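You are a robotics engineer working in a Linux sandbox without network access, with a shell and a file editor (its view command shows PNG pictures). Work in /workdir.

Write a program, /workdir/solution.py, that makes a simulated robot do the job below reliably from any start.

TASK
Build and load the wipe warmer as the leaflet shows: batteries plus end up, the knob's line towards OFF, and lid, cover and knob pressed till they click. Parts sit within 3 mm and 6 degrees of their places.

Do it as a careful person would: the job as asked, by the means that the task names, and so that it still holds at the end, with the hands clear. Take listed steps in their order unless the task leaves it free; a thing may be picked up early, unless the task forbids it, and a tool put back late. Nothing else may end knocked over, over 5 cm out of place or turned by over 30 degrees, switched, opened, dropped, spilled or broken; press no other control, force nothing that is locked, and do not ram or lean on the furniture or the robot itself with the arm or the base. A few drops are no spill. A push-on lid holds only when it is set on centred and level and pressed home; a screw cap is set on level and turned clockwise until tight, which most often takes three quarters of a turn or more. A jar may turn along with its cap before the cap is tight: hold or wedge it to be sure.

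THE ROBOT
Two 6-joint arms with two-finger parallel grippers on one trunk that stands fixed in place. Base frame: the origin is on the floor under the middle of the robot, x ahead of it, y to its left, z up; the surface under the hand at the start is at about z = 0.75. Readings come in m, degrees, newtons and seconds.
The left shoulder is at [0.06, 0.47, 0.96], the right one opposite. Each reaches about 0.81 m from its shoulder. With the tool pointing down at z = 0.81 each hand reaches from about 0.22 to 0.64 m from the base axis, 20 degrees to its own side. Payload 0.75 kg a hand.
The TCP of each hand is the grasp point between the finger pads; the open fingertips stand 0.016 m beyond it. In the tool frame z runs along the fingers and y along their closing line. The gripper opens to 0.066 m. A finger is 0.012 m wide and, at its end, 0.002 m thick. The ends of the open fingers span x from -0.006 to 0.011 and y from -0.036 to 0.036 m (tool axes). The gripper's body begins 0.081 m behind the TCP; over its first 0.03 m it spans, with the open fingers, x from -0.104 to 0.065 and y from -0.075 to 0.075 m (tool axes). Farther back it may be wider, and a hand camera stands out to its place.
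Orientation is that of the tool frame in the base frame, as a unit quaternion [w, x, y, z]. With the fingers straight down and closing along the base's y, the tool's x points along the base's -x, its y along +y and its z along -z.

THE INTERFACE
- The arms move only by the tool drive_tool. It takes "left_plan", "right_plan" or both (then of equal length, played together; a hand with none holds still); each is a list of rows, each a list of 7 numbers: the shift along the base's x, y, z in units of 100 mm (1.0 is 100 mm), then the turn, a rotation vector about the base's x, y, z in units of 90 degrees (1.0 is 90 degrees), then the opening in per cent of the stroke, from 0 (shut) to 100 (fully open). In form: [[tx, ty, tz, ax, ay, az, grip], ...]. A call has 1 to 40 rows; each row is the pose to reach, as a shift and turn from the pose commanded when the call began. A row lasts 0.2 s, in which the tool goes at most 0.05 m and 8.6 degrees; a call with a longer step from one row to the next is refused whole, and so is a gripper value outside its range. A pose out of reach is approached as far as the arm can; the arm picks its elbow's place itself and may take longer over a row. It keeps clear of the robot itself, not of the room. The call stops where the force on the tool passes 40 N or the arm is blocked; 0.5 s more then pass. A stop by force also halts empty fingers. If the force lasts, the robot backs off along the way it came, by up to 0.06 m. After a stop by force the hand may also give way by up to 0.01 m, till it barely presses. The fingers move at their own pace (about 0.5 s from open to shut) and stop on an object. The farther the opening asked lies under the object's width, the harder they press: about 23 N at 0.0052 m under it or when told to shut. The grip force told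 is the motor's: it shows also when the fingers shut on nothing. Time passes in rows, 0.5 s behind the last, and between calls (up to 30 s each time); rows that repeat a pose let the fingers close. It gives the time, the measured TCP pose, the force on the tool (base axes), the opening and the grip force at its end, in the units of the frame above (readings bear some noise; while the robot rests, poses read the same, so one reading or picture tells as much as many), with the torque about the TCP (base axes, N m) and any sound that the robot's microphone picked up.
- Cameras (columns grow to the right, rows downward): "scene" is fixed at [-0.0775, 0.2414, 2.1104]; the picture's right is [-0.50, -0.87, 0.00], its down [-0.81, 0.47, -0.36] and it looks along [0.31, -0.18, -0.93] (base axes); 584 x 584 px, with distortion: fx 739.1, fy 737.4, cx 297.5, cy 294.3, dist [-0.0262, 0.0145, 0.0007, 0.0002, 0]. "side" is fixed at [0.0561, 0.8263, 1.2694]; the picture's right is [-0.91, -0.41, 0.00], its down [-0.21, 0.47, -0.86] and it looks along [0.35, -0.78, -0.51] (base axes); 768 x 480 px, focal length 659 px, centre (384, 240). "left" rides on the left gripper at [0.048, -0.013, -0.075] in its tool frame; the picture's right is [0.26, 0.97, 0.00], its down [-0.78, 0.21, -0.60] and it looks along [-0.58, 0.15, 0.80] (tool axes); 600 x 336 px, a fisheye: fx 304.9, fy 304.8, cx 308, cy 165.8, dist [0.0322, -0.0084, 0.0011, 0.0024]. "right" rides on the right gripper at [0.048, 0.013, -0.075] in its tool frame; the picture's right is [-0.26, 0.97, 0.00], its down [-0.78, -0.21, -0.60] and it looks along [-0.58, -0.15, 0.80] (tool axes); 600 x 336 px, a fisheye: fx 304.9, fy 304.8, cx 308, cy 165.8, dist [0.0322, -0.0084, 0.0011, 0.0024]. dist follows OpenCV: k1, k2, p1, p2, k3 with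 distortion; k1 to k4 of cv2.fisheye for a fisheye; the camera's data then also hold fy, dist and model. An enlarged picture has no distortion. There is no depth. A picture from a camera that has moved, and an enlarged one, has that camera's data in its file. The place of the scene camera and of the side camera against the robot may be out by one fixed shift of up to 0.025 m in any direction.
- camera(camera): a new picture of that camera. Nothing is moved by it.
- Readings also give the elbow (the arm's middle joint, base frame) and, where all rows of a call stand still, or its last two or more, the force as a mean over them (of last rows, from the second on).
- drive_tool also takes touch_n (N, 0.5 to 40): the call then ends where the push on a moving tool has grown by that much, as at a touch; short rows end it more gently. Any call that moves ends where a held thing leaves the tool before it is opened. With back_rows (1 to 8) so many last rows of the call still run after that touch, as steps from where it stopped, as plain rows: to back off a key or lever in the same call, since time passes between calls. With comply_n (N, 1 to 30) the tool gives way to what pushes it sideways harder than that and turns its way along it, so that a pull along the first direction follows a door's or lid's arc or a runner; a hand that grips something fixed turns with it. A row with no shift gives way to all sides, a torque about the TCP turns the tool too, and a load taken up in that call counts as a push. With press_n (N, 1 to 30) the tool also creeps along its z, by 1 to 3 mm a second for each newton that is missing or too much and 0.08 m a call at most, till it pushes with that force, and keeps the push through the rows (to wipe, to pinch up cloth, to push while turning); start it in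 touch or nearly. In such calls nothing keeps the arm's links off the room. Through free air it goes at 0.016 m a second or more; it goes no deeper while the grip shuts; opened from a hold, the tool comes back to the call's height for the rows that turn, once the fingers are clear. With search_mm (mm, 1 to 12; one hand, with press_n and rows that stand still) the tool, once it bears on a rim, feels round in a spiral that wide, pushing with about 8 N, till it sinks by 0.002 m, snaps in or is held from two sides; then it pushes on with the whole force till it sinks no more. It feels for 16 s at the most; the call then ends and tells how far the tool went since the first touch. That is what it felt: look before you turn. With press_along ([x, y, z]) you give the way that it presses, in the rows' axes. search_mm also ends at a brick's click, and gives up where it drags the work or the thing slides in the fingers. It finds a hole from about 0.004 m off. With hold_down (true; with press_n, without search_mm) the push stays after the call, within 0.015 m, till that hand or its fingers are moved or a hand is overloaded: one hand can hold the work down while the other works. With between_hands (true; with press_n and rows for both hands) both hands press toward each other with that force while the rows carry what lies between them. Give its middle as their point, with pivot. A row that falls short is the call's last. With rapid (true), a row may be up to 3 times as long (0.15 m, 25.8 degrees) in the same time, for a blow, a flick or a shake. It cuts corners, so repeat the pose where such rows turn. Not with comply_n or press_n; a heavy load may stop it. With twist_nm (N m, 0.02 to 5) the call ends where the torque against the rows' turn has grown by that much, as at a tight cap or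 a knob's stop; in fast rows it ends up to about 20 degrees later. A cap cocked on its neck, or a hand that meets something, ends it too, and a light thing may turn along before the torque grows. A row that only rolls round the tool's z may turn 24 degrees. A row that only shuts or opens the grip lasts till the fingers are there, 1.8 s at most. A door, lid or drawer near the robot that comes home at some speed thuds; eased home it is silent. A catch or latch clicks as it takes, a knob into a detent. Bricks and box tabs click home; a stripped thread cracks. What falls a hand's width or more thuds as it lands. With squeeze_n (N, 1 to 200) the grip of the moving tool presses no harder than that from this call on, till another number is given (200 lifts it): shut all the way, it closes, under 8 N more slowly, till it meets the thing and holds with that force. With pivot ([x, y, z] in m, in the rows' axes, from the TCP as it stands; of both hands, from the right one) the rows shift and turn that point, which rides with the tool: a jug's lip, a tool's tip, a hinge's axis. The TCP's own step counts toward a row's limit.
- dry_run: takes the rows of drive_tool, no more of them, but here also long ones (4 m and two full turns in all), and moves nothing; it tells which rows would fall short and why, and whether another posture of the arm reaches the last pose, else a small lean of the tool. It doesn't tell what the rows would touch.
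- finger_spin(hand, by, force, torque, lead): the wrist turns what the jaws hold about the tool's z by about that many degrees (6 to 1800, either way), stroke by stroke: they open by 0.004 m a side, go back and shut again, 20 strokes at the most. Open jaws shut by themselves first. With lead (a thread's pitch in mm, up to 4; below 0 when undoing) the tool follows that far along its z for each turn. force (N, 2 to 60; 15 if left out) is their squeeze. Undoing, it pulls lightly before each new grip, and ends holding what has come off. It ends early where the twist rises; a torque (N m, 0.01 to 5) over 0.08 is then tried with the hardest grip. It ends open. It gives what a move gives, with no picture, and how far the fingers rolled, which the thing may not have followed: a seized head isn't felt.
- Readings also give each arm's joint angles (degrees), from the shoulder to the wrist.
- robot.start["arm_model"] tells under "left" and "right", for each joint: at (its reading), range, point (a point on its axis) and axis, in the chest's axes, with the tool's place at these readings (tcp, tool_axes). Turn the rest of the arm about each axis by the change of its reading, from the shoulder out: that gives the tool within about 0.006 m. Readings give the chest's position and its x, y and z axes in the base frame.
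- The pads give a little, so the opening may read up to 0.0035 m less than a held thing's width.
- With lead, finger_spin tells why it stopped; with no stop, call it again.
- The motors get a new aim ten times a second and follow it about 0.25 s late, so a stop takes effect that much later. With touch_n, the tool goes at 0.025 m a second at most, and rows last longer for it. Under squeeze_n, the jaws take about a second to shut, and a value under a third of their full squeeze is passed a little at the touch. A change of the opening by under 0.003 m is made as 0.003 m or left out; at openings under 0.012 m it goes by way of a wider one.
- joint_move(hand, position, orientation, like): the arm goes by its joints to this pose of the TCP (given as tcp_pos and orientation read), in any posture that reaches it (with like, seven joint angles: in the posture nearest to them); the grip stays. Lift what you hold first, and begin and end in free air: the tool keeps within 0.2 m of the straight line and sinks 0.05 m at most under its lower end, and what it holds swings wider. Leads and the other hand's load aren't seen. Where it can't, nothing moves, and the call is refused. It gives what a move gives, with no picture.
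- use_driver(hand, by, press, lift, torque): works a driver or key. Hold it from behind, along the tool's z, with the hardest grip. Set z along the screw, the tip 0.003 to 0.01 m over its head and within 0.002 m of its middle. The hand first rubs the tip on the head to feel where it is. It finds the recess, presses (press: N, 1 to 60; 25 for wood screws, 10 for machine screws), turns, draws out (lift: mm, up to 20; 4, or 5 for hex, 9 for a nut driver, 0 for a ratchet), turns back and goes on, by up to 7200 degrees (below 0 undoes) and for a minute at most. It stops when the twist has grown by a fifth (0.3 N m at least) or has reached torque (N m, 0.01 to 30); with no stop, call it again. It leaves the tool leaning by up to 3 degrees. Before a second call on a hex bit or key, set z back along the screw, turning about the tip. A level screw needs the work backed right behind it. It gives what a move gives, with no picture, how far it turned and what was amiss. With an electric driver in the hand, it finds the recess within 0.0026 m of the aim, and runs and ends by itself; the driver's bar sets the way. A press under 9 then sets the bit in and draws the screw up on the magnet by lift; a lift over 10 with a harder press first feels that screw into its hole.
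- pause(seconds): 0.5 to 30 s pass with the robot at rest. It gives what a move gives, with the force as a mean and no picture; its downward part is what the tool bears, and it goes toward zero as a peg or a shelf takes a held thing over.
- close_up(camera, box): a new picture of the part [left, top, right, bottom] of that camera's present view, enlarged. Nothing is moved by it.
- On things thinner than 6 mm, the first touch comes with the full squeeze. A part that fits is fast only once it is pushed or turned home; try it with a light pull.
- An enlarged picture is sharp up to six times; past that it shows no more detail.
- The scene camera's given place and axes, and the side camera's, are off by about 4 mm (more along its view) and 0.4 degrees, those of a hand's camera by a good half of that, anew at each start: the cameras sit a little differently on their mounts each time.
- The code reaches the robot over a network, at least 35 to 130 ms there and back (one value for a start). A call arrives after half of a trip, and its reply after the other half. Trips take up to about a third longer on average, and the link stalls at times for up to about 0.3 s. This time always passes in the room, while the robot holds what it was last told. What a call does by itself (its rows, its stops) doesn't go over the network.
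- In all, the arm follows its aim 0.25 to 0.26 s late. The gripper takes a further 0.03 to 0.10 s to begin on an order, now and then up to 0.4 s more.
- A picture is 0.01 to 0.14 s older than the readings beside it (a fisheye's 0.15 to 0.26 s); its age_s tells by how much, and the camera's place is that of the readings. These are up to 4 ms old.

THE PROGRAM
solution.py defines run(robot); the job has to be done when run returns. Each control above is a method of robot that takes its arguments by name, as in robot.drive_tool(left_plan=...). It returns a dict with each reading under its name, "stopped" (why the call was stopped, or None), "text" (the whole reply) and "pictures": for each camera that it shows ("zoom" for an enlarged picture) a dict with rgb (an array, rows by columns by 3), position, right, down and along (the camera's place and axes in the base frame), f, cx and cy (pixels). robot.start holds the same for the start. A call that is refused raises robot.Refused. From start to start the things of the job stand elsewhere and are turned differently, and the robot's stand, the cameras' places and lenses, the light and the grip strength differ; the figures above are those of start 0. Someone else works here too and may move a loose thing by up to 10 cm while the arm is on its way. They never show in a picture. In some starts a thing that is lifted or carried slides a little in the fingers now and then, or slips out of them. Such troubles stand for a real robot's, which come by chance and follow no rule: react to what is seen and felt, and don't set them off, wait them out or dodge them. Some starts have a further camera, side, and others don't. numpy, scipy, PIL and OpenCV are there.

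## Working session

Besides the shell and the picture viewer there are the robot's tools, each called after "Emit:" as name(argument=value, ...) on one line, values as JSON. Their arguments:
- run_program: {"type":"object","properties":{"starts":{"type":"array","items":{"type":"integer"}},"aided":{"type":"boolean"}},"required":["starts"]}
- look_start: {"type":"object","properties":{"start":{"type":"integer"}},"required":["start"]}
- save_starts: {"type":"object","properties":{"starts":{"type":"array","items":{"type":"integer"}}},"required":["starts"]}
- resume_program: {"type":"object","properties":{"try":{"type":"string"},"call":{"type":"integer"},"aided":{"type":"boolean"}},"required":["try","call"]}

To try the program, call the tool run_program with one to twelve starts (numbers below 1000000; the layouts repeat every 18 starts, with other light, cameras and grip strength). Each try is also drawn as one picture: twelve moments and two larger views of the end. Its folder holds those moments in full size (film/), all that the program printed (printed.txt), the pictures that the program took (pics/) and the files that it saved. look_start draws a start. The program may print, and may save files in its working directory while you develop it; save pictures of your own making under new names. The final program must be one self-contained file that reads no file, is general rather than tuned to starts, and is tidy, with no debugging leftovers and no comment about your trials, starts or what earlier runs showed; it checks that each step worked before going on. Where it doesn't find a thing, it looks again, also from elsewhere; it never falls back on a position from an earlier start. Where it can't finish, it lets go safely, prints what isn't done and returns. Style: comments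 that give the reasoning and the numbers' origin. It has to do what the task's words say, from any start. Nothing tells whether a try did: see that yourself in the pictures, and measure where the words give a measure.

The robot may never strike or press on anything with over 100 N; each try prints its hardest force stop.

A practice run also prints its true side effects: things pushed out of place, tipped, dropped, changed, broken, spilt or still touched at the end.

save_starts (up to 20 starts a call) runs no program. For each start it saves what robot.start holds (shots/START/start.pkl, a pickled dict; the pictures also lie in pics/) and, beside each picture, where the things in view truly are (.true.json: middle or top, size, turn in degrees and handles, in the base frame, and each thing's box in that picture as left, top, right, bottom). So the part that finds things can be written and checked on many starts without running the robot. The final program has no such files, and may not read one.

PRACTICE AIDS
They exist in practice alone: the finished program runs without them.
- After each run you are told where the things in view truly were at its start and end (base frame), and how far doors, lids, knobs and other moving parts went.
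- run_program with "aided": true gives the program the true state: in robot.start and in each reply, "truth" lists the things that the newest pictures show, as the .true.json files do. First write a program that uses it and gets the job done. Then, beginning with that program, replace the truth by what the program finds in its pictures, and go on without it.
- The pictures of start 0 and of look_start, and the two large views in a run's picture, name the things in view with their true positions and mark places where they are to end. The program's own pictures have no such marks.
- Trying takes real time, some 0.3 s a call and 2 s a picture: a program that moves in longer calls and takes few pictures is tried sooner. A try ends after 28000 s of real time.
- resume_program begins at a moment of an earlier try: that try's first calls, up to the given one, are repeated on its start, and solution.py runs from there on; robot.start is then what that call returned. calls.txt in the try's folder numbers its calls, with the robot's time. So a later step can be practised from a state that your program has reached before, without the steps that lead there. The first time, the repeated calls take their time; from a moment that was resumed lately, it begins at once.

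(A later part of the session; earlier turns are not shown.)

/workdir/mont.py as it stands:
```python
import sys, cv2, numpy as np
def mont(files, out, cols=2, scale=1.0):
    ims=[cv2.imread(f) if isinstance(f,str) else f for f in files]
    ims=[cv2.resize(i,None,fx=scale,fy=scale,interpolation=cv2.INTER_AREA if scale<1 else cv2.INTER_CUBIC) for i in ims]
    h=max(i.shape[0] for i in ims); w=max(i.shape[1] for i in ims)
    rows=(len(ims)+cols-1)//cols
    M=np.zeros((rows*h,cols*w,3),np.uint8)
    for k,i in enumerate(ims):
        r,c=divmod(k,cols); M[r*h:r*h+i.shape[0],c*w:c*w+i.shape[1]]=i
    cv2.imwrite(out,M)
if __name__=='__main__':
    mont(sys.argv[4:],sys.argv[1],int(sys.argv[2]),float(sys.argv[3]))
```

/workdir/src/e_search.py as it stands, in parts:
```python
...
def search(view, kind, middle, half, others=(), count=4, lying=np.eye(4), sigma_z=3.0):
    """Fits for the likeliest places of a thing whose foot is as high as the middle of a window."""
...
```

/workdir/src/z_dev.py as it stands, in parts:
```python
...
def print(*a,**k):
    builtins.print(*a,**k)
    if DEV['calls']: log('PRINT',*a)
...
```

```bash
cd /workdir && cat src/j_bench.py src/i_arm.py
```

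```text
# ----------------------------------------------------------------------------
# The bench: what stands where.
# ----------------------------------------------------------------------------

TABLE_HEIGHT = 750.0                           # from the robot's description
WORK_MIDDLE, WORK_HALF = (470, 0), (320, 600)  # the part of the table that the arms can get at
SCENE_PIXELS = 584


@dataclass(eq=False)
class Thing:
    kind: Kind
    pose: np.ndarray
    astray: bool = False       # it may lie askew or on something

    def overlaps(self, other):
        """Whether the middle of either lies within the other's footprint."""
        return any((np.abs(apply(inv(a.pose) @ b.pose, b.kind.shape.middle) - a.kind.shape.middle)
                    < a.kind.shape.size / 2 + (6, 6, 30)).all() for a, b in ((self, other), (other, self)))

    def coincides(self, other):
        return norm(self.pose[:3, 3] - other.pose[:3, 3]) < 12 and other.kind is self.kind


def strongest(finds, wanted, least):
    """Things of the wanted kinds, from the best (kind, fit) finds that are not in each other's place."""
    wanted, things = list(wanted), []
    for kind, fit in sorted(finds, key=lambda find: -find[1].score ** 3 * find[1].support ** 0.5):
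        thing = Thing(kind, fit.pose)
        if kind in wanted and fit.score > least and not any(map(thing.overlaps, things)):
            wanted.remove(kind)
            things.append(thing)
    return things


class Bench:
    def __init__(self, robot):
        self.robot = robot
        self.scene_error = np.zeros(3)     # the scene camera's true place less its given one
        self.table = Thing(TABLE, shift(*WORK_MIDDLE, TABLE_HEIGHT))
        # The housing's shape grows by each part that goes in.
        self.housing = Thing(replace(HOUSING, shape=housing_shape()), self.table.pose)
        self.leaflets, self.trays, self.parts = [], [], []

    @property
    def level(self):
        return self.table.pose[2, 3]

    @property
    def clear(self):
        """A level at which fingertips pass over everything; the lid's handle, the highest, ends at 90."""
        return self.level + 108

    def obstacles(self, *apart):
        things = [self.table, self.housing] + self.leaflets + self.trays + self.parts
        return [(thing.kind.shape, thing.pose) for thing in things if thing not in apart]

    def on_ground(self, part):
        """The part as it must lie: not sunk into the table or a tray, and level if it has nothing to lean on.

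        Pictures tell a small part's tilt only to some degrees, and its height to some 5 mm.
        """
        shape, ground = part.kind.shape, self.level + TRAY_FLOOR * any(map(part.overlaps, self.trays))
        own = np.vstack([shape.edges[:, :3], np.zeros(3)])
        points, level = apply(part.pose, own), levelled(part.pose @ shift(*shape.middle), ground)
        skirt = np.insert(points[:, :2], 2, self.level + 10, axis=1)      # between a tray's floor and its rim
        alone = all(other.distance(apply(inv(pose), skirt)).min() > 5 for other, pose in self.obstacles())
        if alone and norm(apply(level, own) - points).max() < 7:
            return Thing(part.kind, level)
        return Thing(part.kind, shift(z=max(0.0, ground - points[:, 2].min())) @ part.pose, astray=True)

    def scene(self, middle=None, half=0.0):
        """The scene camera's whole view, or so many mm round a point of it."""
        box = np.array([0, 0, SCENE_PIXELS, SCENE_PIXELS])
        if middle is not None:
            whole = self.robot.start["pictures"]["scene"]
            x, y, depth = apply(inv(camera_pose(whole)), middle - self.scene_error)
            pixel = np.array([x, y]) * whole["f"] / depth + (whole["cx"], whole["cy"])
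            half = min(round(half * whole["f"] / depth), SCENE_PIXELS // 2)
            box = np.tile(np.clip(pixel.round(), half, SCENE_PIXELS - half), 2) + (-half, -half, half, half)
        picture = self.robot.close_up(camera="scene", box=list(map(int, box)))["pictures"]["zoom"]
        return View(picture, shift(*self.scene_error) @ camera_pose(picture))

    def find_large_things(self, sigma_z):
        """With the arms out of the way, find the leaflet and the trays in the scene; true if the housing too."""
        view, middle = self.scene(), self.table.pose[:3, 3]

        def best(kind, count, least, others=()):
            fits = search(view, kind, middle, WORK_HALF, others, count + 4, sigma_z=0.6 * sigma_z)
            return strongest([(kind, fit) for fit in fits], [kind] * count, least)

        self.leaflets, self.trays = best(LEAFLET, 1, 0.8), best(TRAY, 2, 0.7)
        for thing in self.leaflets + self.trays:
            thing.pose = levelled(thing.pose, self.level)
        kind, others = self.housing.kind, self.obstacles(self.housing, *self.parts)
        for rough in best(kind, 2, 0.5, others):
            place = rough.pose[:3, 3]
            near = self.scene(place, 230)
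            fits = search(near, kind, place, (20, 20), others, sigma_z=sigma_z)
            dev(near, 'findh', [(kind.shape, f.pose) for f in fits[:1]], [round(f.score, 2) for f in fits])  #DEV
            for found in strongest([(kind, fit) for fit in fits], [kind], 0.7):
                self.housing.pose = found.pose
                return True
        return False

    def housing_shows_at(self, pose, least):
        view, shape = self.scene(pose[:3, 3], 230), self.housing.kind.shape
        fit = fit_edges([view], shape, pose, np.diag([3, 3, 0.3, 0.1, 0.1, 1]))
        dev(view, 'still', [(shape, fit.pose)], fit.score, between(pose, fit.pose))  #DEV
        return fit.score > least and norm(between(pose, fit.pose)) < 4

    def find_parts(self, view, middle, kinds):
        """All likely (kind, fit) finds of these kinds, on or beside a tray."""
        middle = np.append(middle[:2], self.level + TRAY_FLOOR)
        return [(kind, fit) for kind in dict.fromkeys(kinds)
                for fit in search(view, kind, middle, (220, 220), self.obstacles(*self.parts))
                if not self.housing.overlaps(Thing(kind, fit.pose))]

    def see_housing(self, view, spot, sigma):
        """Bring the housing's pose up to date from a hand's view; sigma is its doubt about a spot of it."""
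        housing, best = self.housing, Fit(self.housing.pose)
        # Its many parallel edges can catch a fit beside the truth, which then scores under 0.8.
        for wider, tries in ((1, 6), (3, 40)):
            errors = spread(np.multiply(sigma, (wider, wider, 1, 1, 1, wider)),
                            housing.pose @ shift(*spot), housing.pose)
            fit = best_fit([view], housing.kind.shape, housing.pose, errors, self.obstacles(housing), tries,
                           (8 + 6 * wider, 10, 5, 3))
            dev(view, 'hous', [(housing.kind.shape, fit.pose)], fit.score, fit.support, between(housing.pose @ shift(*spot), fit.pose @ shift(*spot)))  #DEV
            best = fit if fit.merit > best.merit else best
            if best.score > 0.8:
                break
        if best.score < 0.65:
            raise Trouble("the housing is not where it was expected")
        housing.pose = best.pose

    def see_part(self, view, part, sigma):
        """Bring a loose part's pose up to date from a hand's view.

        Where the part is expected its edges are proof enough; from so near, glare can take its colour.
        """
        shape, others = part.kind.shape, self.obstacles(part)
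        errors = spread(sigma, shift(*apply(part.pose, shape.middle)), part.pose)
        fit = best_fit([view], shape, part.pose, errors, others, tries=20)
        dev(view, 'part', [(shape, fit.pose)], fit.score, fit.support, between(part.pose, fit.pose))  #DEV
        if fit.score < 0.62:
            raise Trouble(f"the {part.kind.name} is not where it was expected")
        part.pose = by_pointer(view, shape, fit.pose)

    def sits(self, view, part, seat):
        """Whether the view shows the part in its seat. One picture tells height poorly; that is felt."""
        shape, pose = part.kind.shape, self.housing.pose @ seat
        top = shift(z=shape.size[2])
        errors = spread((1, 1, 2, 1, 1, 3), pose @ top, pose)
        fit = judged([view], shape, fit_edges([view], shape, pose, errors, self.obstacles(part), (7, 4, 3)))
        miss = between(pose @ top, by_pointer(view, shape, fit.pose) @ top)
        sight = apply(pose, top[:3, 3]) - view.pose[:3, 3]
        miss[:2] -= sight[:2] / sight[2] * min(0.0, miss[2])      # it can't lie under its seat
        dev(view, 'sits', [(shape, fit.pose)], fit.score, fit.support, miss, truth(part.kind))  #DEV
        # Once a part is down in its hole, that keeps it within the 3 mm asked for; 1 mm more is the picture's doubt.
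        return fit.score > 0.55 and norm(miss[:2]) < 4 and miss[2] < 4.5 and norm(miss[3:]) < 6


# ----------------------------------------------------------------------------
# One arm. Its poses are the true ones: the readings corrected by the joints'
# offsets, which are found anew from the hand camera's pictures.
# ----------------------------------------------------------------------------

WIDE_BOX = [60, 0, 540, 160]       # of a hand camera's picture: the fingers and all that is under them
STIFFNESS = np.array([80, 220, 220, 15, 50, 8]) * RAD     # N m a degree, from pressing on a table
MOST_LEAD = 6.6                    # degrees; a joint that stays over 7 behind its aim counts as blocked
MOST_PUSH = 33.0                   # N as read; one more stage would run into the robot's stop at 40
ROW_MM, ROW_DEGREES = 34.0, 6.0    # under the limits of 50 and 8.6, with room for the slack


def slack(radius):
    """Where friction leaves each joint against its aim after moving up (first row) or down.

    The shoulder bears the arm's weight, so its share grows with the tool's distance.
    """
    far = (radius - 350) / 200
    return np.array([[-0.28, 0.28 + 0.27 * far, 0.0, -0.16, -0.1, -0.22],
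                     [0.3, 1.42 + 0.75 * far, 0.93, 0.18, 0.17, 0.33]])


class Arm:
    def __init__(self, robot, side):
        self.robot, self.side = robot, side
        self.chain = Chain(robot.start, side)
        self.offsets = np.zeros(6)
        self.slack_error = np.zeros((2, 6))
        self.opening = FULL_OPENING        # as asked for; width is as read
        self.heard = ""
        self.read(robot.start)
        self.command, self.adrift = self.chain.tool(self.joints), True     # adrift: the command is a guess
        self.given_mount = inv(self.command) @ camera_pose(robot.start["pictures"][side])
        self.mount = self.given_mount
        # Over the robot's own platform the arm hides nothing and is clear of the other one.
        # The way there leads through the gate, round the arm's own base.
        inward = -np.sign(self.chain.shoulder[1])
        self.rest = flat(*self.chain.shoulder + (-80, 225 * inward, 60), 110 * inward) @ DOWN
        self.gate = flat(*self.chain.shoulder + (190, 215 * inward, 40), 48 * inward) @ DOWN

    def read(self, reply):
        joints = np.array(reply[self.side + "_joint angles"])[[0, 1, 3, 4, 5, 6]] * self.chain.signs
        # The angles are rounded to 0.1 degree, or 1 mm; the tool's place is read ten times finer.
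        miss = np.array(reply[self.side + "_tcp_pos"]) * 1000 - self.chain.tool(joints)[:3, 3]
        self.joints = joints + np.linalg.pinv(self.chain.jacobian(joints)[:3]) @ miss
        self.width = reply[self.side + "_grip_width"] * 1000
        self.force = np.array(reply[self.side + "_wrist_force"], float)
        self.torque = np.array(reply[self.side + "_wrist_torque"], float)

    @property
    def tool(self):
        return self.chain.tool(self.joints + self.offsets)

    def felt_aim(self):
        """The joints' aims as far as they can be felt: the base joint bears no weight, so its torque tells its lead."""
        torque = self.chain.jacobian(self.joints)[:, 0] @ np.append(self.force / RAD / 1000, self.torque)
        return self.joints - np.eye(6)[0] * torque / STIFFNESS[0]

    def bearing(self, joints, push):
        """The joints' lead that makes the tool bear down by push (N)."""
        return -push * self.chain.jacobian(joints)[2] / RAD / 1000 / STIFFNESS

    def send(self, aims):
        """Play rows of joint aims. Rows count from the pose last commanded, so that is kept."""
        for first in range(0, len(aims), 40):
            poses = [self.chain.tool(aim) for aim in aims[first:first + 40]]
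            rows = [[*map(float, between(self.command, pose) / np.repeat([100, 90], 3)),
                     float(100 * self.opening / FULL_OPENING)] for pose in poses]
            try:
                reply = self.robot.drive_tool(**{self.side + "_plan": rows})
            except self.robot.Refused as refusal:
                raise Trouble(f"a move was refused: {refusal}") from refusal
            self.read(reply)
            self.heard += "".join(line for line in reply["text"].splitlines() if line.startswith("heard"))
            self.command, stopped = poses[-1], reply["stopped"]
            DEV.setdefault('felt', []).append((self.chain.solve(self.command) - self.felt_aim())[0])  #DEV
            # A stop that falls between two calls is not told, yet it changes the commanded pose.
            if not stopped and abs(self.chain.solve(self.command) - self.felt_aim())[0] > 0.6 * MOST_LEAD:
                stopped = f"the {self.side} arm has given up its aim"
            if stopped or "commanded pose is now the measured" in reply["text"]:
                self.command, self.adrift = self.chain.tool(self.felt_aim()), True
            if stopped:
                raise Trouble(stopped)

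    def follow(self, path, push=0.0, free=True):
        """Go through the poses, each joint aimed ahead by its friction, bearing down by push (N)."""
        wanted = np.vstack([self.joints, self.chain.solve(np.array(path)) - self.offsets])
        count = len(wanted)
        aims = []
        for k, (joints, load) in enumerate(zip(wanted, np.broadcast_to(push, count))):
            travel = wanted[min(k + 2, count - 1)] - wanted[max(k - 3, 0)]
            way = np.clip(travel / 0.12, -1, 1)
            share = np.array([1 + way, 1 - way]) / 2
            radius = norm(self.chain.tool(joints)[:2, 3] - self.chain.shoulder[:2])
            aims.append(joints - (share * (slack(radius) + self.slack_error)).sum(0) + self.bearing(joints, load))
        self.send(self.lead_in(aims[0]) + aims[1:] + aims[-1:])
        if free:
            self.slack_error += 0.2 * share * np.clip(self.joints - wanted[-1], -0.4, 0.4)

    def haul(self, goal):
        """Drag a load. The soft joints pull only by trailing their aims, so most of that lead is kept.

        Sideways the arm gives 15 N at most, about what the loaded housing takes. So it
        never bears down, and the harder it pulls that way, the more it lifts.
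        """
        lead = self.chain.solve(self.command) - self.joints
        lead += self.bearing(self.joints, -self.force[2] - abs(lead[0]))
        lead = 0.9 * lead + self.chain.solve(self.chain.within_reach(goal)) - self.offsets - self.joints
        self.send(self.lead_in(self.joints + lead * min(1.0, MOST_LEAD / np.abs(lead).max()), 7))

    def lead_in(self, aim, pace=ROW_MM):
        """Rows from the present command to this aim."""
        step = between(self.command, self.chain.tool(aim))
        count = int(max(norm(step[:3]) / pace, norm(step[3:]) / ROW_DEGREES)) + 1
        return list(np.linspace(self.chain.solve(self.command), aim, count + 1)[1:])

    def line(self, start, end, pace=ROW_MM):
        """Poses along a straight line, eased in and out. The wrist turns the way its joints allow."""
        first, last = self.chain.solve(start), self.chain.solve(end)
        shares = np.linspace(0, 1, 9)
        samples = [self.chain.tool(first + share * (last - first)) for share in shares]
        turning = 8 * max(norm(between(a, b)[3:]) for a, b in zip(samples, samples[1:]))
        length = max(norm(end[:3, 3] - start[:3, 3]) / pace, turning / ROW_DEGREES)
        speeds = np.array([0.4] + [1.0] * int(np.ceil(length - 0.8)) + [0.4])
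        path = []
        for share in np.cumsum(speeds) / speeds.sum():
            pose = self.chain.tool(first + share * (last - first))
            pose[:3, 3] = start[:3, 3] + share * (end[:3, 3] - start[:3, 3])
            path.append(self.chain.within_reach(pose))
        return path

    def go(self, *poses, pace=ROW_MM, **options):
        stops = [self.tool] + [self.chain.within_reach(pose) for pose in poses]
        self.follow([pose for a, b in zip(stops, stops[1:]) for pose in self.line(a, b, pace)], **options)

    @property
    def parked(self):
        return norm(between(self.tool, self.rest)[:3]) < 80

    def raised(self, pose, level):
        """The pose with its fingertips brought up to a level, as a list; empty if they are there already."""
        rise = level - apply(pose, TIP)[2]
        return [shift(z=rise) @ pose] if rise > 4 else []

    def travel(self, goal, level):
        """Up to a level, across and down."""
        first = [self.gate] if self.parked else self.raised(self.tool, level)
        self.go(*first, *self.raised(goal, level), goal)

    def park(self, level):
        if not self.parked:
            self.go(*self.raised(self.tool, level), self.gate, self.rest)

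    def settle(self, pose, point, tolerance, tries=4):
        """Correct the pose until a point of the tool frame is within tolerance; height counts half."""
        for attempt in range(tries + 1):
            miss = (apply(self.tool, point) - apply(pose, point)) * (1, 1, 0.5)
            if norm(miss) < tolerance or attempt == tries:
                return norm(miss)
            self.go(pose)

    def grip(self, opening):
        """Move the fingers; at 0 they squeeze whatever is between them."""
        self.opening = min(opening, FULL_OPENING)
        self.send([self.chain.solve(self.command)] * 2)

    def straddle(self, above, goal, width):
        """Come down the last stretch with the fingers either side of a thing."""
        self.opening = min(FULL_OPENING, width + 2 * FINGER_GAP)
        self.go(above, goal, pace=10)
        if self.settle(goal, TIP, 1.5, tries=2) > 3.5:
            raise Trouble("the fingers did not get to their place")

    def seize(self, width):
        self.grip(0)
        if not self.holds(width):
            raise Trouble(f"the fingers closed to {self.width:.1f} mm, not to {width:.1f}")

    def holds(self, width):
        """The pads give by up to 3.5 mm."""
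        return self.opening == 0 and -3.6 < self.width - width < 2.5

    def release(self, rise):
        """Take the load off, open a little and go up."""
        self.follow([self.tool] * 2, free=False)
        self.grip(self.width + 1.5 + 2 * PARTING_GAP)
        self.go(shift(z=rise) @ self.tool, pace=10)

    def press(self, pushes, enough):
        """Bear down harder and harder until enough() is true; tell whether it came true."""
        for push in pushes:
            if enough() or self.force[2] > MOST_PUSH:
                break
            try:
                self.follow([self.tool] * 3, push=push, free=False)
            except Trouble:
                break
            dev(None, 'push', None, push, self.force, self.width)  #DEV
        return enough()

    def clicked(self):
        return any(sound in self.heard for sound in ("click", "snap"))

    def go_to_rest(self):
        """A move by the joints to the resting pose also makes the commanded pose known."""
        try:
            reply = self.robot.joint_move(
                hand=self.side, position=list(map(float, self.rest[:3, 3] / 1000)),
                orientation=list(map(float, np.roll(Rotation.from_matrix(self.rest[:3, :3]).as_quat(), 1))),
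                like=list(map(float, np.insert(self.chain.solve(self.rest) * self.chain.signs, 2, 0))))
        except self.robot.Refused:
            self.go(self.rest)
        else:
            self.read(reply)
            self.adrift = bool(reply["stopped"])
            self.command = self.chain.tool(self.joints) if self.adrift else self.rest

    def look(self, box=WIDE_BOX):
        """The hand camera's view, taken at rest, with the fingers masked."""
        for _ in range(3):
            picture = self.robot.close_up(camera=self.side, box=box)["pictures"]["zoom"]
            drift = between(self.chain.tool(self.joints) @ self.given_mount, camera_pose(picture))
            if norm(drift * np.repeat([1, 2], 3)) < 1.0:
                break
            self.read(self.robot.pause(seconds=0.5))
        view = View(picture, self.tool @ self.mount)
        for profile in (WEDGE, ROOT):
            for finger in finger_points(profile, self.width):
                hull = cv2.convexHull(view.project(apply(self.tool, finger))[0].round().astype(np.int32))
                cv2.fillConvexPoly(view.free, hull, 0)
                cv2.polylines(view.free, [hull], True, 0, 9)
        return view
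```

```bash
cd /workdir && ls -d runs/*/ | wc -l; ls runs/*/log.txt | wc -l; ls runs/*/log.txt | tail -50 | tr '\n' ' '; grep -h ' sits\| seated\| inspect' runs/04*/log.txt | head -15
```

```text
195
95
runs/022_start120/log.txt runs/022_start121/log.txt runs/022_start122/log.txt runs/022_start123/log.txt runs/022_start124/log.txt runs/022_start125/log.txt runs/023_start126/log.txt runs/023_start127/log.txt runs/023_start128/log.txt runs/023_start129/log.txt runs/023_start130/log.txt runs/023_start131/log.txt runs/023_start132/log.txt runs/023_start133/log.txt runs/023_start134/log.txt runs/023_start135/log.txt runs/023_start136/log.txt runs/023_start138/log.txt runs/025_start137/log.txt runs/025_start139/log.txt runs/025_start140/log.txt runs/025_start141/log.txt runs/025_start142/log.txt runs/025_start143/log.txt runs/025_start144/log.txt runs/025_start145/log.txt runs/025_start146/log.txt runs/025_start147/log.txt runs/025_start148/log.txt runs/025_start149/log.txt runs/026_start1014/log.txt runs/026_start1015/log.txt runs/026_start140/log.txt runs/027_start1020/log.txt runs/027_start1021/log.txt runs/039_start162/log.txt runs/040_start162/log.txt runs/041_start180/log.txt runs/041_start182/log.txt runs/041_start184/log.txt runs/041_start185/log.txt runs/041_start188/log.txt runs/041_start192/log.txt runs/041_start194/log.txt runs/041_start197/log.txt runs/043_start192/log.txt runs/044_start192/log.txt runs/046_start201/log.txt runs/047_start201/log.txt runs/048_start201/log.txt c53 136s v018 sits 0.99 199.99 [ 0.3 -0.7 -0.1 -0.2 0.3 -0.1]
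c79 181s v026 sits 0.75 365.24 [ 0.1 0.7 0.8 0.4 0.1 -0.1]
c102 221s v034 sits 0.79 93.71 [-0.3 0.6 2.9 -0.2 0.2 -0.2]
c125 264s v042 sits 0.99 117.63 [-0.9 -1.2 -0. 0.1 -0.4 0.1]
c145 306s v051 sits 0.93 185.77 [ 0.1 0.4 -0.6 0.7 0.4 -0. ]
c164 352s v059 sits 0.95 191.68 [ 1. 0.8 -0.4 0.5 0.8 -0.1]
c212 456s v077 sits 0.95 315.92 [ 0.2 0.2 1.2 -0.6 0.2 -0.2]
c235 494s v085 sits 0.89 46.83 [ 0.2 0.7 -2. -0.3 0.3 -0. ]
c260 538s v093 sits 0.96 52.63 [-0.2 -0.1 -2.9 -0.2 0.2 -0. ]
c284 576s v103 sits 0.98 95.47 [ 0.2 0.3 -0.8 -0.5 0.2 -0.6]
c309 614s v117 sits 0.91 76.33 [ 0.2 -0.1 1.2 -0.1 -0. -0.3]
c52 132s v018 sits 0.95 201.29 [-0.7 1.4 0.2 -1. -0.3 -0. ]
c81 182s v026 sits 0.85 434.22 [-0.6 0.7 2.7 -0.6 0.9 -0.1]
c105 225s v034 sits 0.99 108.80 [-1.1 -0.5 -0.6 0.7 0.3 0.1]
c128 267s v042 sits 1.00 107.63 [-0.1 1.2 -3.6 -1.2 -0.3 -0. ]
```

```bash
cd /workdir && cat > tmp/sitsdist.py <<'E'
import glob,re,numpy as np,sys
import cv2
D={}
for f in sorted(sum([glob.glob(p+'/log.txt') for p in sys.argv[1:]],[])):
    kind=None
    for l in open(f):
        m=re.search(r'===== (.*?) (left|right)',l)
        if m: kind=m.group(1)
        m=re.search(r' sits (\S+) (\S+) \[(.*?)\]',l)
        if m and kind and float(m.group(1))>0.7:
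            D.setdefault(kind,[]).append([float(v) for v in m.group(3).split()])
im=np.full((440,1760,3),255,np.uint8)
for i,k in enumerate(['heater plate','twin tub','wipe stack','press plate']):
    a=np.array(D[k]); n=np.hypot(a[:,0],a[:,1])
    print(k,len(a),'mean',a[:,:2].mean(0).round(2),'sd',a[:,:2].std(0).round(2),'norm pct50/90/99/max',np.percentile(n,[50,90,99,100]).round(2),'>2.6:',(n>2.6).sum(),'>3:',(n>3).sum())
    c=np.array([220+440*i,220])
    for r in (1,2): cv2.rectangle(im,tuple(c-55*r),tuple(c+55*r),(200,200,200))
    cv2.circle(im,tuple(c),165,(0,0,255)); cv2.putText(im,k,(c[0]-200,25),0,.7,(0,0,0),2)
    for p in a: cv2.circle(im,tuple((c+55*p[:2]).astype(int)),2,(200,0,0),-1)
cv2.imwrite('tmp/sitsdist.png',im)
E
python3 tmp/sitsdist.py 'runs/01[5-9]*' 'runs/0[2-4]*'
```

```text
heater plate 77 mean [ 0.07 -0.15] sd [0.51 0.53] norm pct50/90/99/max [0.64 1.08 1.66 1.8 ] >2.6: 0 >3: 0
twin tub 75 mean [-0.09 -0.15] sd [0.46 0.57] norm pct50/90/99/max [0.67 1.13 1.29 1.52] >2.6: 0 >3: 0
wipe stack 145 mean [ 0.16 -0.09] sd [0.91 1.01] norm pct50/90/99/max [1.25 2.06 2.33 2.34] >2.6: 0 >3: 0
press plate 141 mean [0.41 0.43] sd [0.65 0.69] norm pct50/90/99/max [0.94 1.77 2.3  2.44] >2.6: 0 >3: 0
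```

View /workdir/tmp/sitsdist.png

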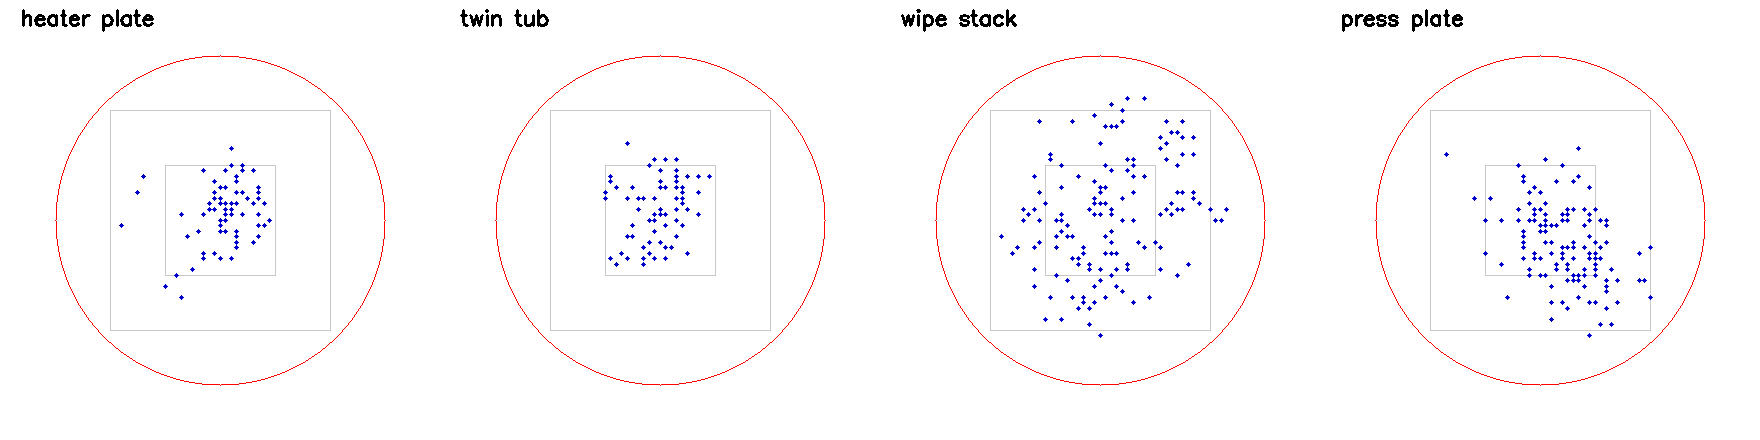

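View /workdir/runs/052_start236/film.png

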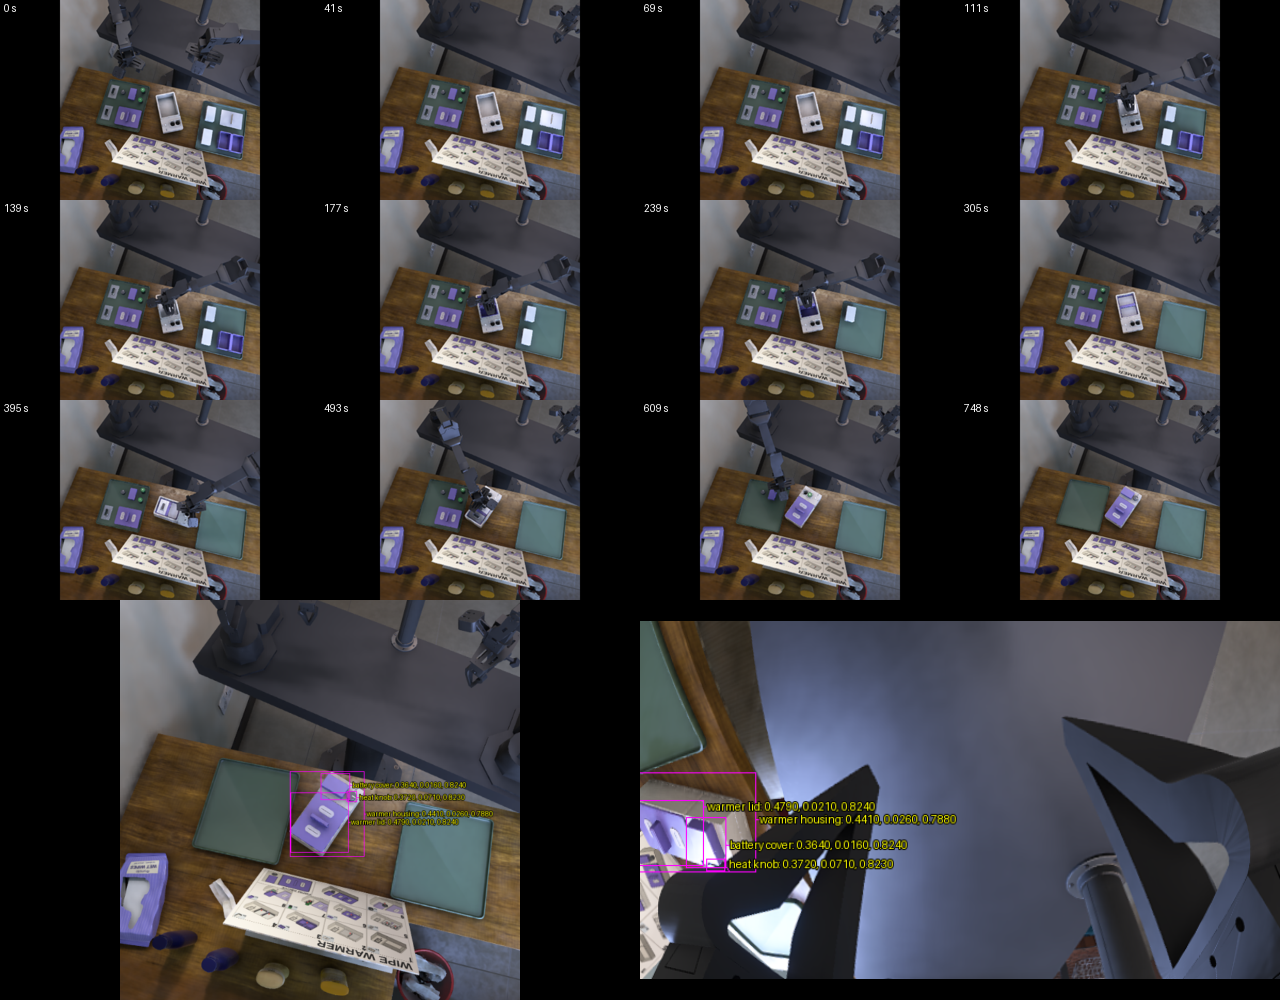

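```bash
cd /workdir && cat src/d_vision.py src/e_search.py; cat tmp/bycall.py; ls runs/052_start236/pics | tail -8; ls runs/052_start236/pics | wc -l; tail -5 runs/052_start236/calls.txt | cut -c1-200; cat runs/052_start236/pics/$(ls runs/052_start236/pics | grep json | tail -1)
```

```text
# ----------------------------------------------------------------------------
# Pictures, and fitting a shape's edges to them.
# ----------------------------------------------------------------------------

def camera_pose(picture):
    pose = np.eye(4)
    axes = np.array([picture["right"], picture["down"], picture["along"]], float).T
    pose[:3, :3] = Rotation.from_matrix(axes).as_matrix()
    pose[:3, 3] = np.asarray(picture["position"], float) * 1000
    return pose


class View:
    """An enlarged picture (so without distortion) and where its camera stands."""

    def __init__(self, picture, pose):
        self.rgb = np.ascontiguousarray(picture["rgb"])
        self.f = float(picture["f"])
        self.centre = np.array([picture["cx"], picture["cy"]], float) - 0.5
        self.pose = pose
        self.size = np.array(self.rgb.shape[1::-1])
        self.free = np.full(self.rgb.shape[:2], 255, np.uint8)    # 0 where the fingers are
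        self.smooth = cv2.GaussianBlur(self.rgb.astype(np.float32), (0, 0), 0.9)
        self.gx = cv2.Scharr(self.smooth, cv2.CV_32F, 1, 0, scale=1 / 32)
        self.gy = cv2.Scharr(self.smooth, cv2.CV_32F, 0, 1, scale=1 / 32)
        self.grain = float(np.median(norm(self.gx[::4, ::4])))

    def project(self, points):
        """Pixels and depths of points given in the base frame."""
        local = apply(inv(self.pose), points)
        depth = np.maximum(local[..., 2], 1e-3)
        return self.centre + self.f * local[..., :2] / depth[..., None], depth

    def shows(self, pixels, margin=3):
        inside = ((pixels > margin) & (pixels < self.size - 1 - margin)).all(-1)
        spot = np.where(inside[..., None], pixels, 0).round().astype(int)
        return inside & (self.free[spot[..., 1], spot[..., 0]] > 0)

    def hidden(self, points, others, grow=1.2):
        """Which points lie behind the other things, given as (shape, pose)."""
        gone = np.zeros(len(points), bool)
        for shape, pose in others:
            back = inv(pose)
            gone |= shape.hides(apply(back, points), apply(back, self.pose[:3, 3]), grow)
        return gone


def sample(image, pixels):
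    """Bilinear values of an image at an array of pixels."""
    grid = pixels.reshape(len(pixels), -1, 2).astype(np.float32)
    values = cv2.remap(image, grid, None, cv2.INTER_LINEAR, borderMode=cv2.BORDER_CONSTANT)
    return values.reshape(pixels.shape[:-1] + image.shape[2:])


class Edges:
    """The edge samples of a shape that a view should show at some pose."""

    def __init__(self, view, shape, pose, others=()):
        own, tangent, weight = shape.seen_from(apply(inv(pose), view.pose[:3, 3]))
        points = apply(pose, own)
        pixel, depth = view.project(points)
        along = view.project(apply(pose, own + tangent))[0] - pixel
        keep = (depth > 15) & view.shows(pixel)
        keep[keep] = ~view.hidden(points[keep], others)
        # Samples closer than some 4 pixels see the same grain, so they share their weight.
        weight = weight * np.minimum(1, norm(along) * shape.step / 4)
        self.view, self.own, self.pixel, self.weight = view, own[keep], pixel[keep], weight[keep]
        self.along = unit(along[keep])
        self.across = self.along[:, ::-1] * (-1, 1)

    def strength(self, reach):
        """How strong a parallel edge is at each whole pixel within reach, across each sample."""
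        view = self.view
        across = np.arange(-reach, reach + 1)[None, :, None, None] * self.across[:, None, None]
        along = np.array([-2.0, 0.0, 2.0])[None, None, :, None] * self.along[:, None, None]
        spots = self.pixel[:, None, None] + across + along
        gx, gy = sample(view.gx, spots).mean(2), sample(view.gy, spots).mean(2)
        nx, ny = self.across[:, 0, None, None], self.across[:, 1, None, None]
        strength = norm(gx * nx + gy * ny) - 1.5 * norm(gy * nx - gx * ny)
        return strength * view.shows(spots[:, :, 1], 1)

    def candidates(self, reach, count=4):
        """Offsets (pixels) and merits (0 to 1) of the strongest edges near each sample."""
        strength = self.strength(reach + 1)
        before, here, after = strength[:, :-2], strength[:, 1:-1], strength[:, 2:]
        floor = 0.4 + 0.8 * self.view.grain
        peak = np.where((here > before) & (here >= after) & (here > floor), here - floor, 0)
        fine = 0.5 * (before - after) / np.minimum(before - 2 * here + after, -1e-6)
        best = np.argsort(-peak, axis=1)[:, :count]
        peak = np.take_along_axis(peak, best, 1)
        offset = best - reach + np.clip(np.take_along_axis(fine, best, 1), -0.5, 0.5)
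        merit = peak / (peak + floor) * np.sqrt(peak / np.maximum(peak[:, :1], 1e-6))
        return offset, merit

    def pull(self, pose, offset, merit, width):
        """Normal equations for a step of the pose towards these candidates, and the weight that found one."""
        view, points = self.view, apply(pose, self.own)
        pixel, depth = view.project(points)
        miss = offset - ((pixel - self.pixel) * self.across).sum(1)[:, None]
        pull = merit * np.exp(-0.5 * (miss / width) ** 2)
        total = pull.sum(1)
        miss = (pull * miss).sum(1) / np.maximum(total, 1e-9)
        weight = self.weight * total / (total + 0.25) / (1.5 * width) ** 2
        lean = ((pixel - view.centre) * self.across).sum(1)
        slope = np.column_stack([self.across * view.f, -lean]) / depth[:, None] @ view.pose[:3, :3].T
        jacobian = np.hstack([slope, np.cross(points - pose[:3, 3], slope) * RAD])
        return (jacobian.T @ (weight[:, None] * jacobian), jacobian.T @ (weight * miss),
                float(self.weight @ np.minimum(1, total / 0.4)))


class Fit:
    """A pose, the share of its edges that were found, and its information matrix."""

    def __init__(self, pose, score=0.0, support=0.0, information=None):
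        self.pose, self.score, self.support = pose, score, support
        self.information = np.zeros((6, 6)) if information is None else information

    @property
    def merit(self):
        return self.support * self.score


def fit_edges(views, shape, guess, errors, others=(), reaches=(10, 5, 3), start=None):
    """Pull a shape's edges onto those in the pictures.

    errors tells how far the pose may lie from the guess (see spread). Each
    sample is drawn to the nearby edges by a bell curve that narrows from
    round to round, so stray edges lose their pull.
    """
    prior = np.linalg.inv(errors @ errors.T)
    pose = guess if start is None else start
    for reach in reaches:
        seen = [edges for edges in (Edges(view, shape, pose, others) for view in views) if len(edges.own) >= 8]
        if not seen:
            return Fit(pose)
        candidates = [edges.candidates(reach) for edges in seen]
        for width in np.geomspace(0.6 * reach, max(0.9, 0.25 * reach), 5):
            pulls = [edges.pull(pose, *near, width) for edges, near in zip(seen, candidates)]
            information, wanted, support = map(sum, zip(*pulls))
            pose = moved(pose, np.linalg.solve(information + prior, wanted + prior @ between(pose, guess)))
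    return Fit(pose, support / sum(edges.weight.sum() for edges in seen), support, information)


def best_fit(views, shape, guess, errors, others=(), tries=8, reaches=(20, 10, 5, 3)):
    """The best of several fits from starts scattered round the guess; a clear one ends the search."""
    scatter = np.random.default_rng(0).normal(size=(tries, 6))
    best, best_merit = Fit(guess), -np.inf
    for k in range(tries):
        start = moved(guess, errors @ scatter[k] * (k > 0))
        if k % 4 == 3:
            start = moved(best.pose, errors @ scatter[k] / 3)
        fit = fit_edges(views, shape, guess, errors, others, reaches, start)
        strain = norm(np.linalg.solve(errors, between(guess, fit.pose)))
        merit = fit.merit - 0.3 * strain ** 2
        if merit > best_merit:
            best, best_merit = fit, merit
        if best.score > 0.88:
            break
    return best


def by_pointer(view, shape, pose):
    """The pose, turned to the direction of the shape's pointer. The line's place is left free, for
    an error of 0.3 mm in the middle of a knob would make 2 degrees of it."""
    if shape.pointer is None:
        return pose
    errors = spread((2, 0.05, 0.05, 0.02, 0.02, 40), pose @ shift(*shape.pointer.edges[:, :3].mean(0)), pose)
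    line = fit_edges([view], shape.pointer, pose, errors, reaches=(4, 3, 3))
    return pose @ turn(z=yaw_of(inv(pose) @ line.pose)) if line.score > 0.7 else pose


# ----------------------------------------------------------------------------
# Searching a picture for things whose places are not known.
# ----------------------------------------------------------------------------

# Middle and half width of each colour in ln(red / green), ln(blue / green) and
# brightness. They are about twice as wide as the light makes them vary.
COLOURS = {"white": ((0.0, 0.04, 220), (0.14, 0.2, 90)),
           "metal": ((-0.03, 0.08, 175), (0.11, 0.18, 100)),
           "purple": ((0.1, 0.6, 140), (0.2, 0.24, 120)),
           "green": ((-0.75, -0.45, 130), (0.35, 0.25, 100)),
           "dark": ((-0.02, 0.11, 75), (0.09, 0.12, 45)),
           "tray": ((-0.24, -0.02, 75), (0.13, 0.22, 70))}


def likeness(rgb, colour):
    """1 for pixels that have the colour, falling to 0 at twice its width."""
    red, green, blue = np.moveaxis(np.log(rgb + 8), -1, 0)
    features = red - green, blue - green, rgb.max(-1)
    away = [np.abs(feature - middle) / half for feature, middle, half in zip(features, *COLOURS[colour])]
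    return np.clip(2 - np.max(away, axis=0), 0, 1)


def edge_maps(view, pixels):
    """For eight directions across an edge, whether there is one within so many pixels."""
    floor, maps = 0.8 + view.grain, []
    for angle in np.arange(8) * np.pi / 8:
        nx, ny = np.float32(np.cos(angle)), np.float32(np.sin(angle))
        strength = norm(view.gx * nx + view.gy * ny) - 1.5 * norm(view.gy * nx - view.gx * ny)
        strength = np.maximum(strength - floor, 0)
        maps.append(widen(strength / (strength + 2 * floor), pixels))
    return maps


def widen(image, pixels):
    size = 2 * int(pixels / 2 + 0.5) + 1
    return cv2.GaussianBlur(cv2.dilate(image, np.ones((size, size), np.uint8)), (0, 0), max(0.5, pixels / 2))


def scan(view, shape, places, turns, step):
    """Rough merits of the shape at each turn and place; edges are tried only where the colour suits."""
    middle = places.mean(0)
    pixels = step * view.f / view.project(middle)[1]
    colours, edges = widen(likeness(view.smooth, shape.colour), pixels / 2), edge_maps(view, pixels / 2)
    local = apply(inv(view.pose), places).astype(np.float32)

    def read(image, chosen, offsets):
        points = local[chosen, None] + (offsets @ view.pose[:3, :3]).astype(np.float32)
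        depth = np.maximum(points[..., 2:], 1)
        return sample(image, np.float32(view.centre) + np.float32(view.f) * points[..., :2] / depth)

    merits = np.zeros((len(turns), len(places)))
    for merit, pose in zip(merits, turns):
        colour = read(colours, slice(None), apply(pose, shape.spots)).mean(1)
        chosen = np.flatnonzero(colour > 0.55)
        if len(chosen) == 0:
            continue
        own, tangent, weight = shape.seen_from(apply(inv(pose), view.pose[:3, 3] - middle))
        some = np.unique(np.linspace(0, len(own) - 1, 80).astype(int))
        offsets, weight = apply(pose, own[some]), weight[some] / weight[some].sum()
        along = (view.project(middle + offsets + apply(pose, tangent[some]))[0]
                 - view.project(middle + offsets)[0])
        direction = np.round(np.arctan2(along[:, 0], -along[:, 1]) / (np.pi / 8)).astype(int) % 8
        for k in np.unique(direction):
            merit[chosen] += read(edges[k], chosen, offsets[direction == k]) @ weight[direction == k]
        merit *= colour
    return merits


def search(view, kind, middle, half, others=(), count=4, lying=np.eye(4), sigma_z=3.0):
    """Fits for the likeliest places of a thing whose foot is as high as the middle of a window."""
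    shape = kind.shape
    radius = norm(shape.size[:2]) / 2
    step = max(3.0, radius / 25)
    places = np.array([(x, y, 0) for x in np.arange(-half[0], half[0] + 1, step)
                       for y in np.arange(-half[1], half[1] + 1, step)]) + middle
    places = places[view.shows(view.project(places)[0])]
    if len(places) == 0:
        return []
    period = kind.symmetry if tilt_of(lying) < 1 else 360
    yaws = np.linspace(0, period, int(period * RAD * radius / step) + 1, endpoint=False)
    turns = [turn(z=yaw) @ lying for yaw in yaws]
    merits = scan(view, shape, places, turns, step)
    fits = []
    for _ in range(8 * count):
        k, i = np.unravel_index(merits.argmax(), merits.shape)
        if merits[k, i] < 0.15 or len(fits) == count:
            break
        alike = np.abs(wrap(yaws - yaws[k], period)) * RAD * radius < 3 * step
        merits[np.ix_(alike | (radius < 25), norm(places - places[i]) < 3 * step)] = 0
        guess = shift(*places[i]) @ turns[k]
        if view.hidden(apply(guess, shape.spots), others).mean() < 0.5:
            errors = spread((step, step, sigma_z, 0.3, 0.3, 2 * step / radius / RAD), shift(*places[i]), guess)
            fits.append(judged([view], shape, fit_edges([view], shape, guess, errors, others, (6, 3))))
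    return fits


def judged(views, shape, fit):
    """The fit, its score lowered as far as no view shows the thing's colour."""
    colour = max(likeness(sample(view.smooth, view.project(apply(fit.pose, shape.spots))[0]), shape.colour).mean()
                 for view in views)
    fit.score *= min(1.0, colour / 0.75)
    return fit


def hunt(views, kind, middle, half, others):
    """Like search, for a part that was moved or has fallen, and so may lie askew or on something.

    One view tells distance and tilt poorly. So what each shows is slid along
    its line of sight and tilted until it suits all of them.
    """
    shape, fits = kind.shape, []
    roughs = [(view, rough) for view, height, lying in product(views, (4, 24, 44, 64), (np.eye(4),) + kind.toppled)
              for rough in search(view, kind, middle + height * UP, (half, half), others, 3, lying)]
    for view, rough in sorted(roughs, key=lambda find: -find[1].score)[:16]:
        centre = apply(rough.pose, shape.middle)
        errors = spread((3, 3, 0, 14, 14, 6), shift(*centre), rough.pose)
        errors[:3, 2] = 14 * unit(centre - view.pose[:3, 3])
        fits.append(judged(views, shape, best_fit(views, shape, rough.pose, errors, others, 24, (16, 8, 5, 3))))
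    return fits
import sys,glob,cv2,json
sys.path.insert(0,'/workdir')
from mont import mont
d=sys.argv[1]; lo,hi=int(sys.argv[2]),int(sys.argv[3])
calls=[l.split() for l in open(d+'/calls.txt') if 'close_up' in l]
pics=sorted(glob.glob(d+'/pics/*_zoom.png'))
assert len(calls)==len(pics),(len(calls),len(pics))
ims=[]
for c,p in zip(calls,pics):
    if lo<=int(c[0])<=hi:
        im=cv2.imread(p); s=520/im.shape[1]
        if im.shape[0]*s>260: s=260/im.shape[0]
        im=cv2.resize(im,None,fx=s,fy=s,interpolation=cv2.INTER_AREA)
        cv2.putText(im,f'c{c[0]} {c[1]}s',(4,16),0,.55,(0,255,255),2); ims.append(im)
        print(c[0],p[-12:],json.load(open(p[:-3]+'json'))['position'])
mont(ims,sys.argv[4],int(sys.argv[5]) if len(sys.argv)>5 else 3,float(sys.argv[6]) if len(sys.argv)>6 else 1.0)
449_zoom.json
449_zoom.png
451_zoom.json
451_zoom.png
453_zoom.json
453_zoom.png
460_zoom.json
460_zoom.png
248
413 735.6 s drive_tool
414 737.0 s drive_tool
415 738.2 s drive_tool
416 738.3 s close_up
417 748.2 s drive_tool
{"position": [0.3858, 0.0954, 0.9741], "right": [0.9375, -0.3468, -0.0272], "down": [-0.3071, -0.8618, 0.4036], "along": [-0.1634, -0.3701, -0.9145], "f": 269.0, "cx": 315.7, "cy": 408.0, "age_s": 0.199}
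```

```bash
cd /workdir && python3 tmp/bycall.py runs/052_start236 228 312 tmp/s236.png 5 0.7 | tr '\n' ';'
```

```text
228 261_zoom.png [0.3421, 0.1191, 0.9041];230 263_zoom.png [0.3345, 0.0976, 0.905];232 266_zoom.png [0.3446, 0.084, 0.905];234 268_zoom.png [0.3471, 0.0775, 0.9039];236 270_zoom.png [0.3479, 0.07, 0.9036];238 272_zoom.png [0.3494, 0.0628, 0.9034];240 274_zoom.png [0.3508, 0.0542, 0.9031];242 276_zoom.png [0.3528, 0.0438, 0.9029];244 278_zoom.png [0.3546, 0.033, 0.9031];246 280_zoom.png [0.3574, 0.0231, 0.9029];248 282_zoom.png [0.3603, 0.0119, 0.9029];250 284_zoom.png [0.3641, -0.0014, 0.903];252 286_zoom.png [0.3689, -0.0152, 0.9037];254 288_zoom.png [0.3729, -0.025, 0.9034];256 291_zoom.png [0.376, -0.0329, 0.9037];262 297_zoom.png [0.3712, -0.033, 0.964];265 301_zoom.png [0.5531, -0.2774, 0.8974];267 303_zoom.png [0.55, -0.2764, 0.8361];271 307_zoom.png [0.4235, -0.0392, 0.912];273 309_zoom.png [0.4237, -0.0407, 0.8984];283 320_zoom.png [0.426, -0.0394, 0.9526];285 322_zoom.png [0.5132, -0.1477, 0.8969];287 324_zoom.png [0.5102, -0.1469, 0.8398];291 329_zoom.png [0.4557, -0.0498, 0.9248];293 331_zoom.png [0.4571, -0.055, 0.9049];301 339_zoom.png [0.4577, -0.0543, 0.8933];310 349_zoom.png [0.4547, -0.0532, 0.9424];312 351_zoom.png [0.4151, -0.1445, 0.934];
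```

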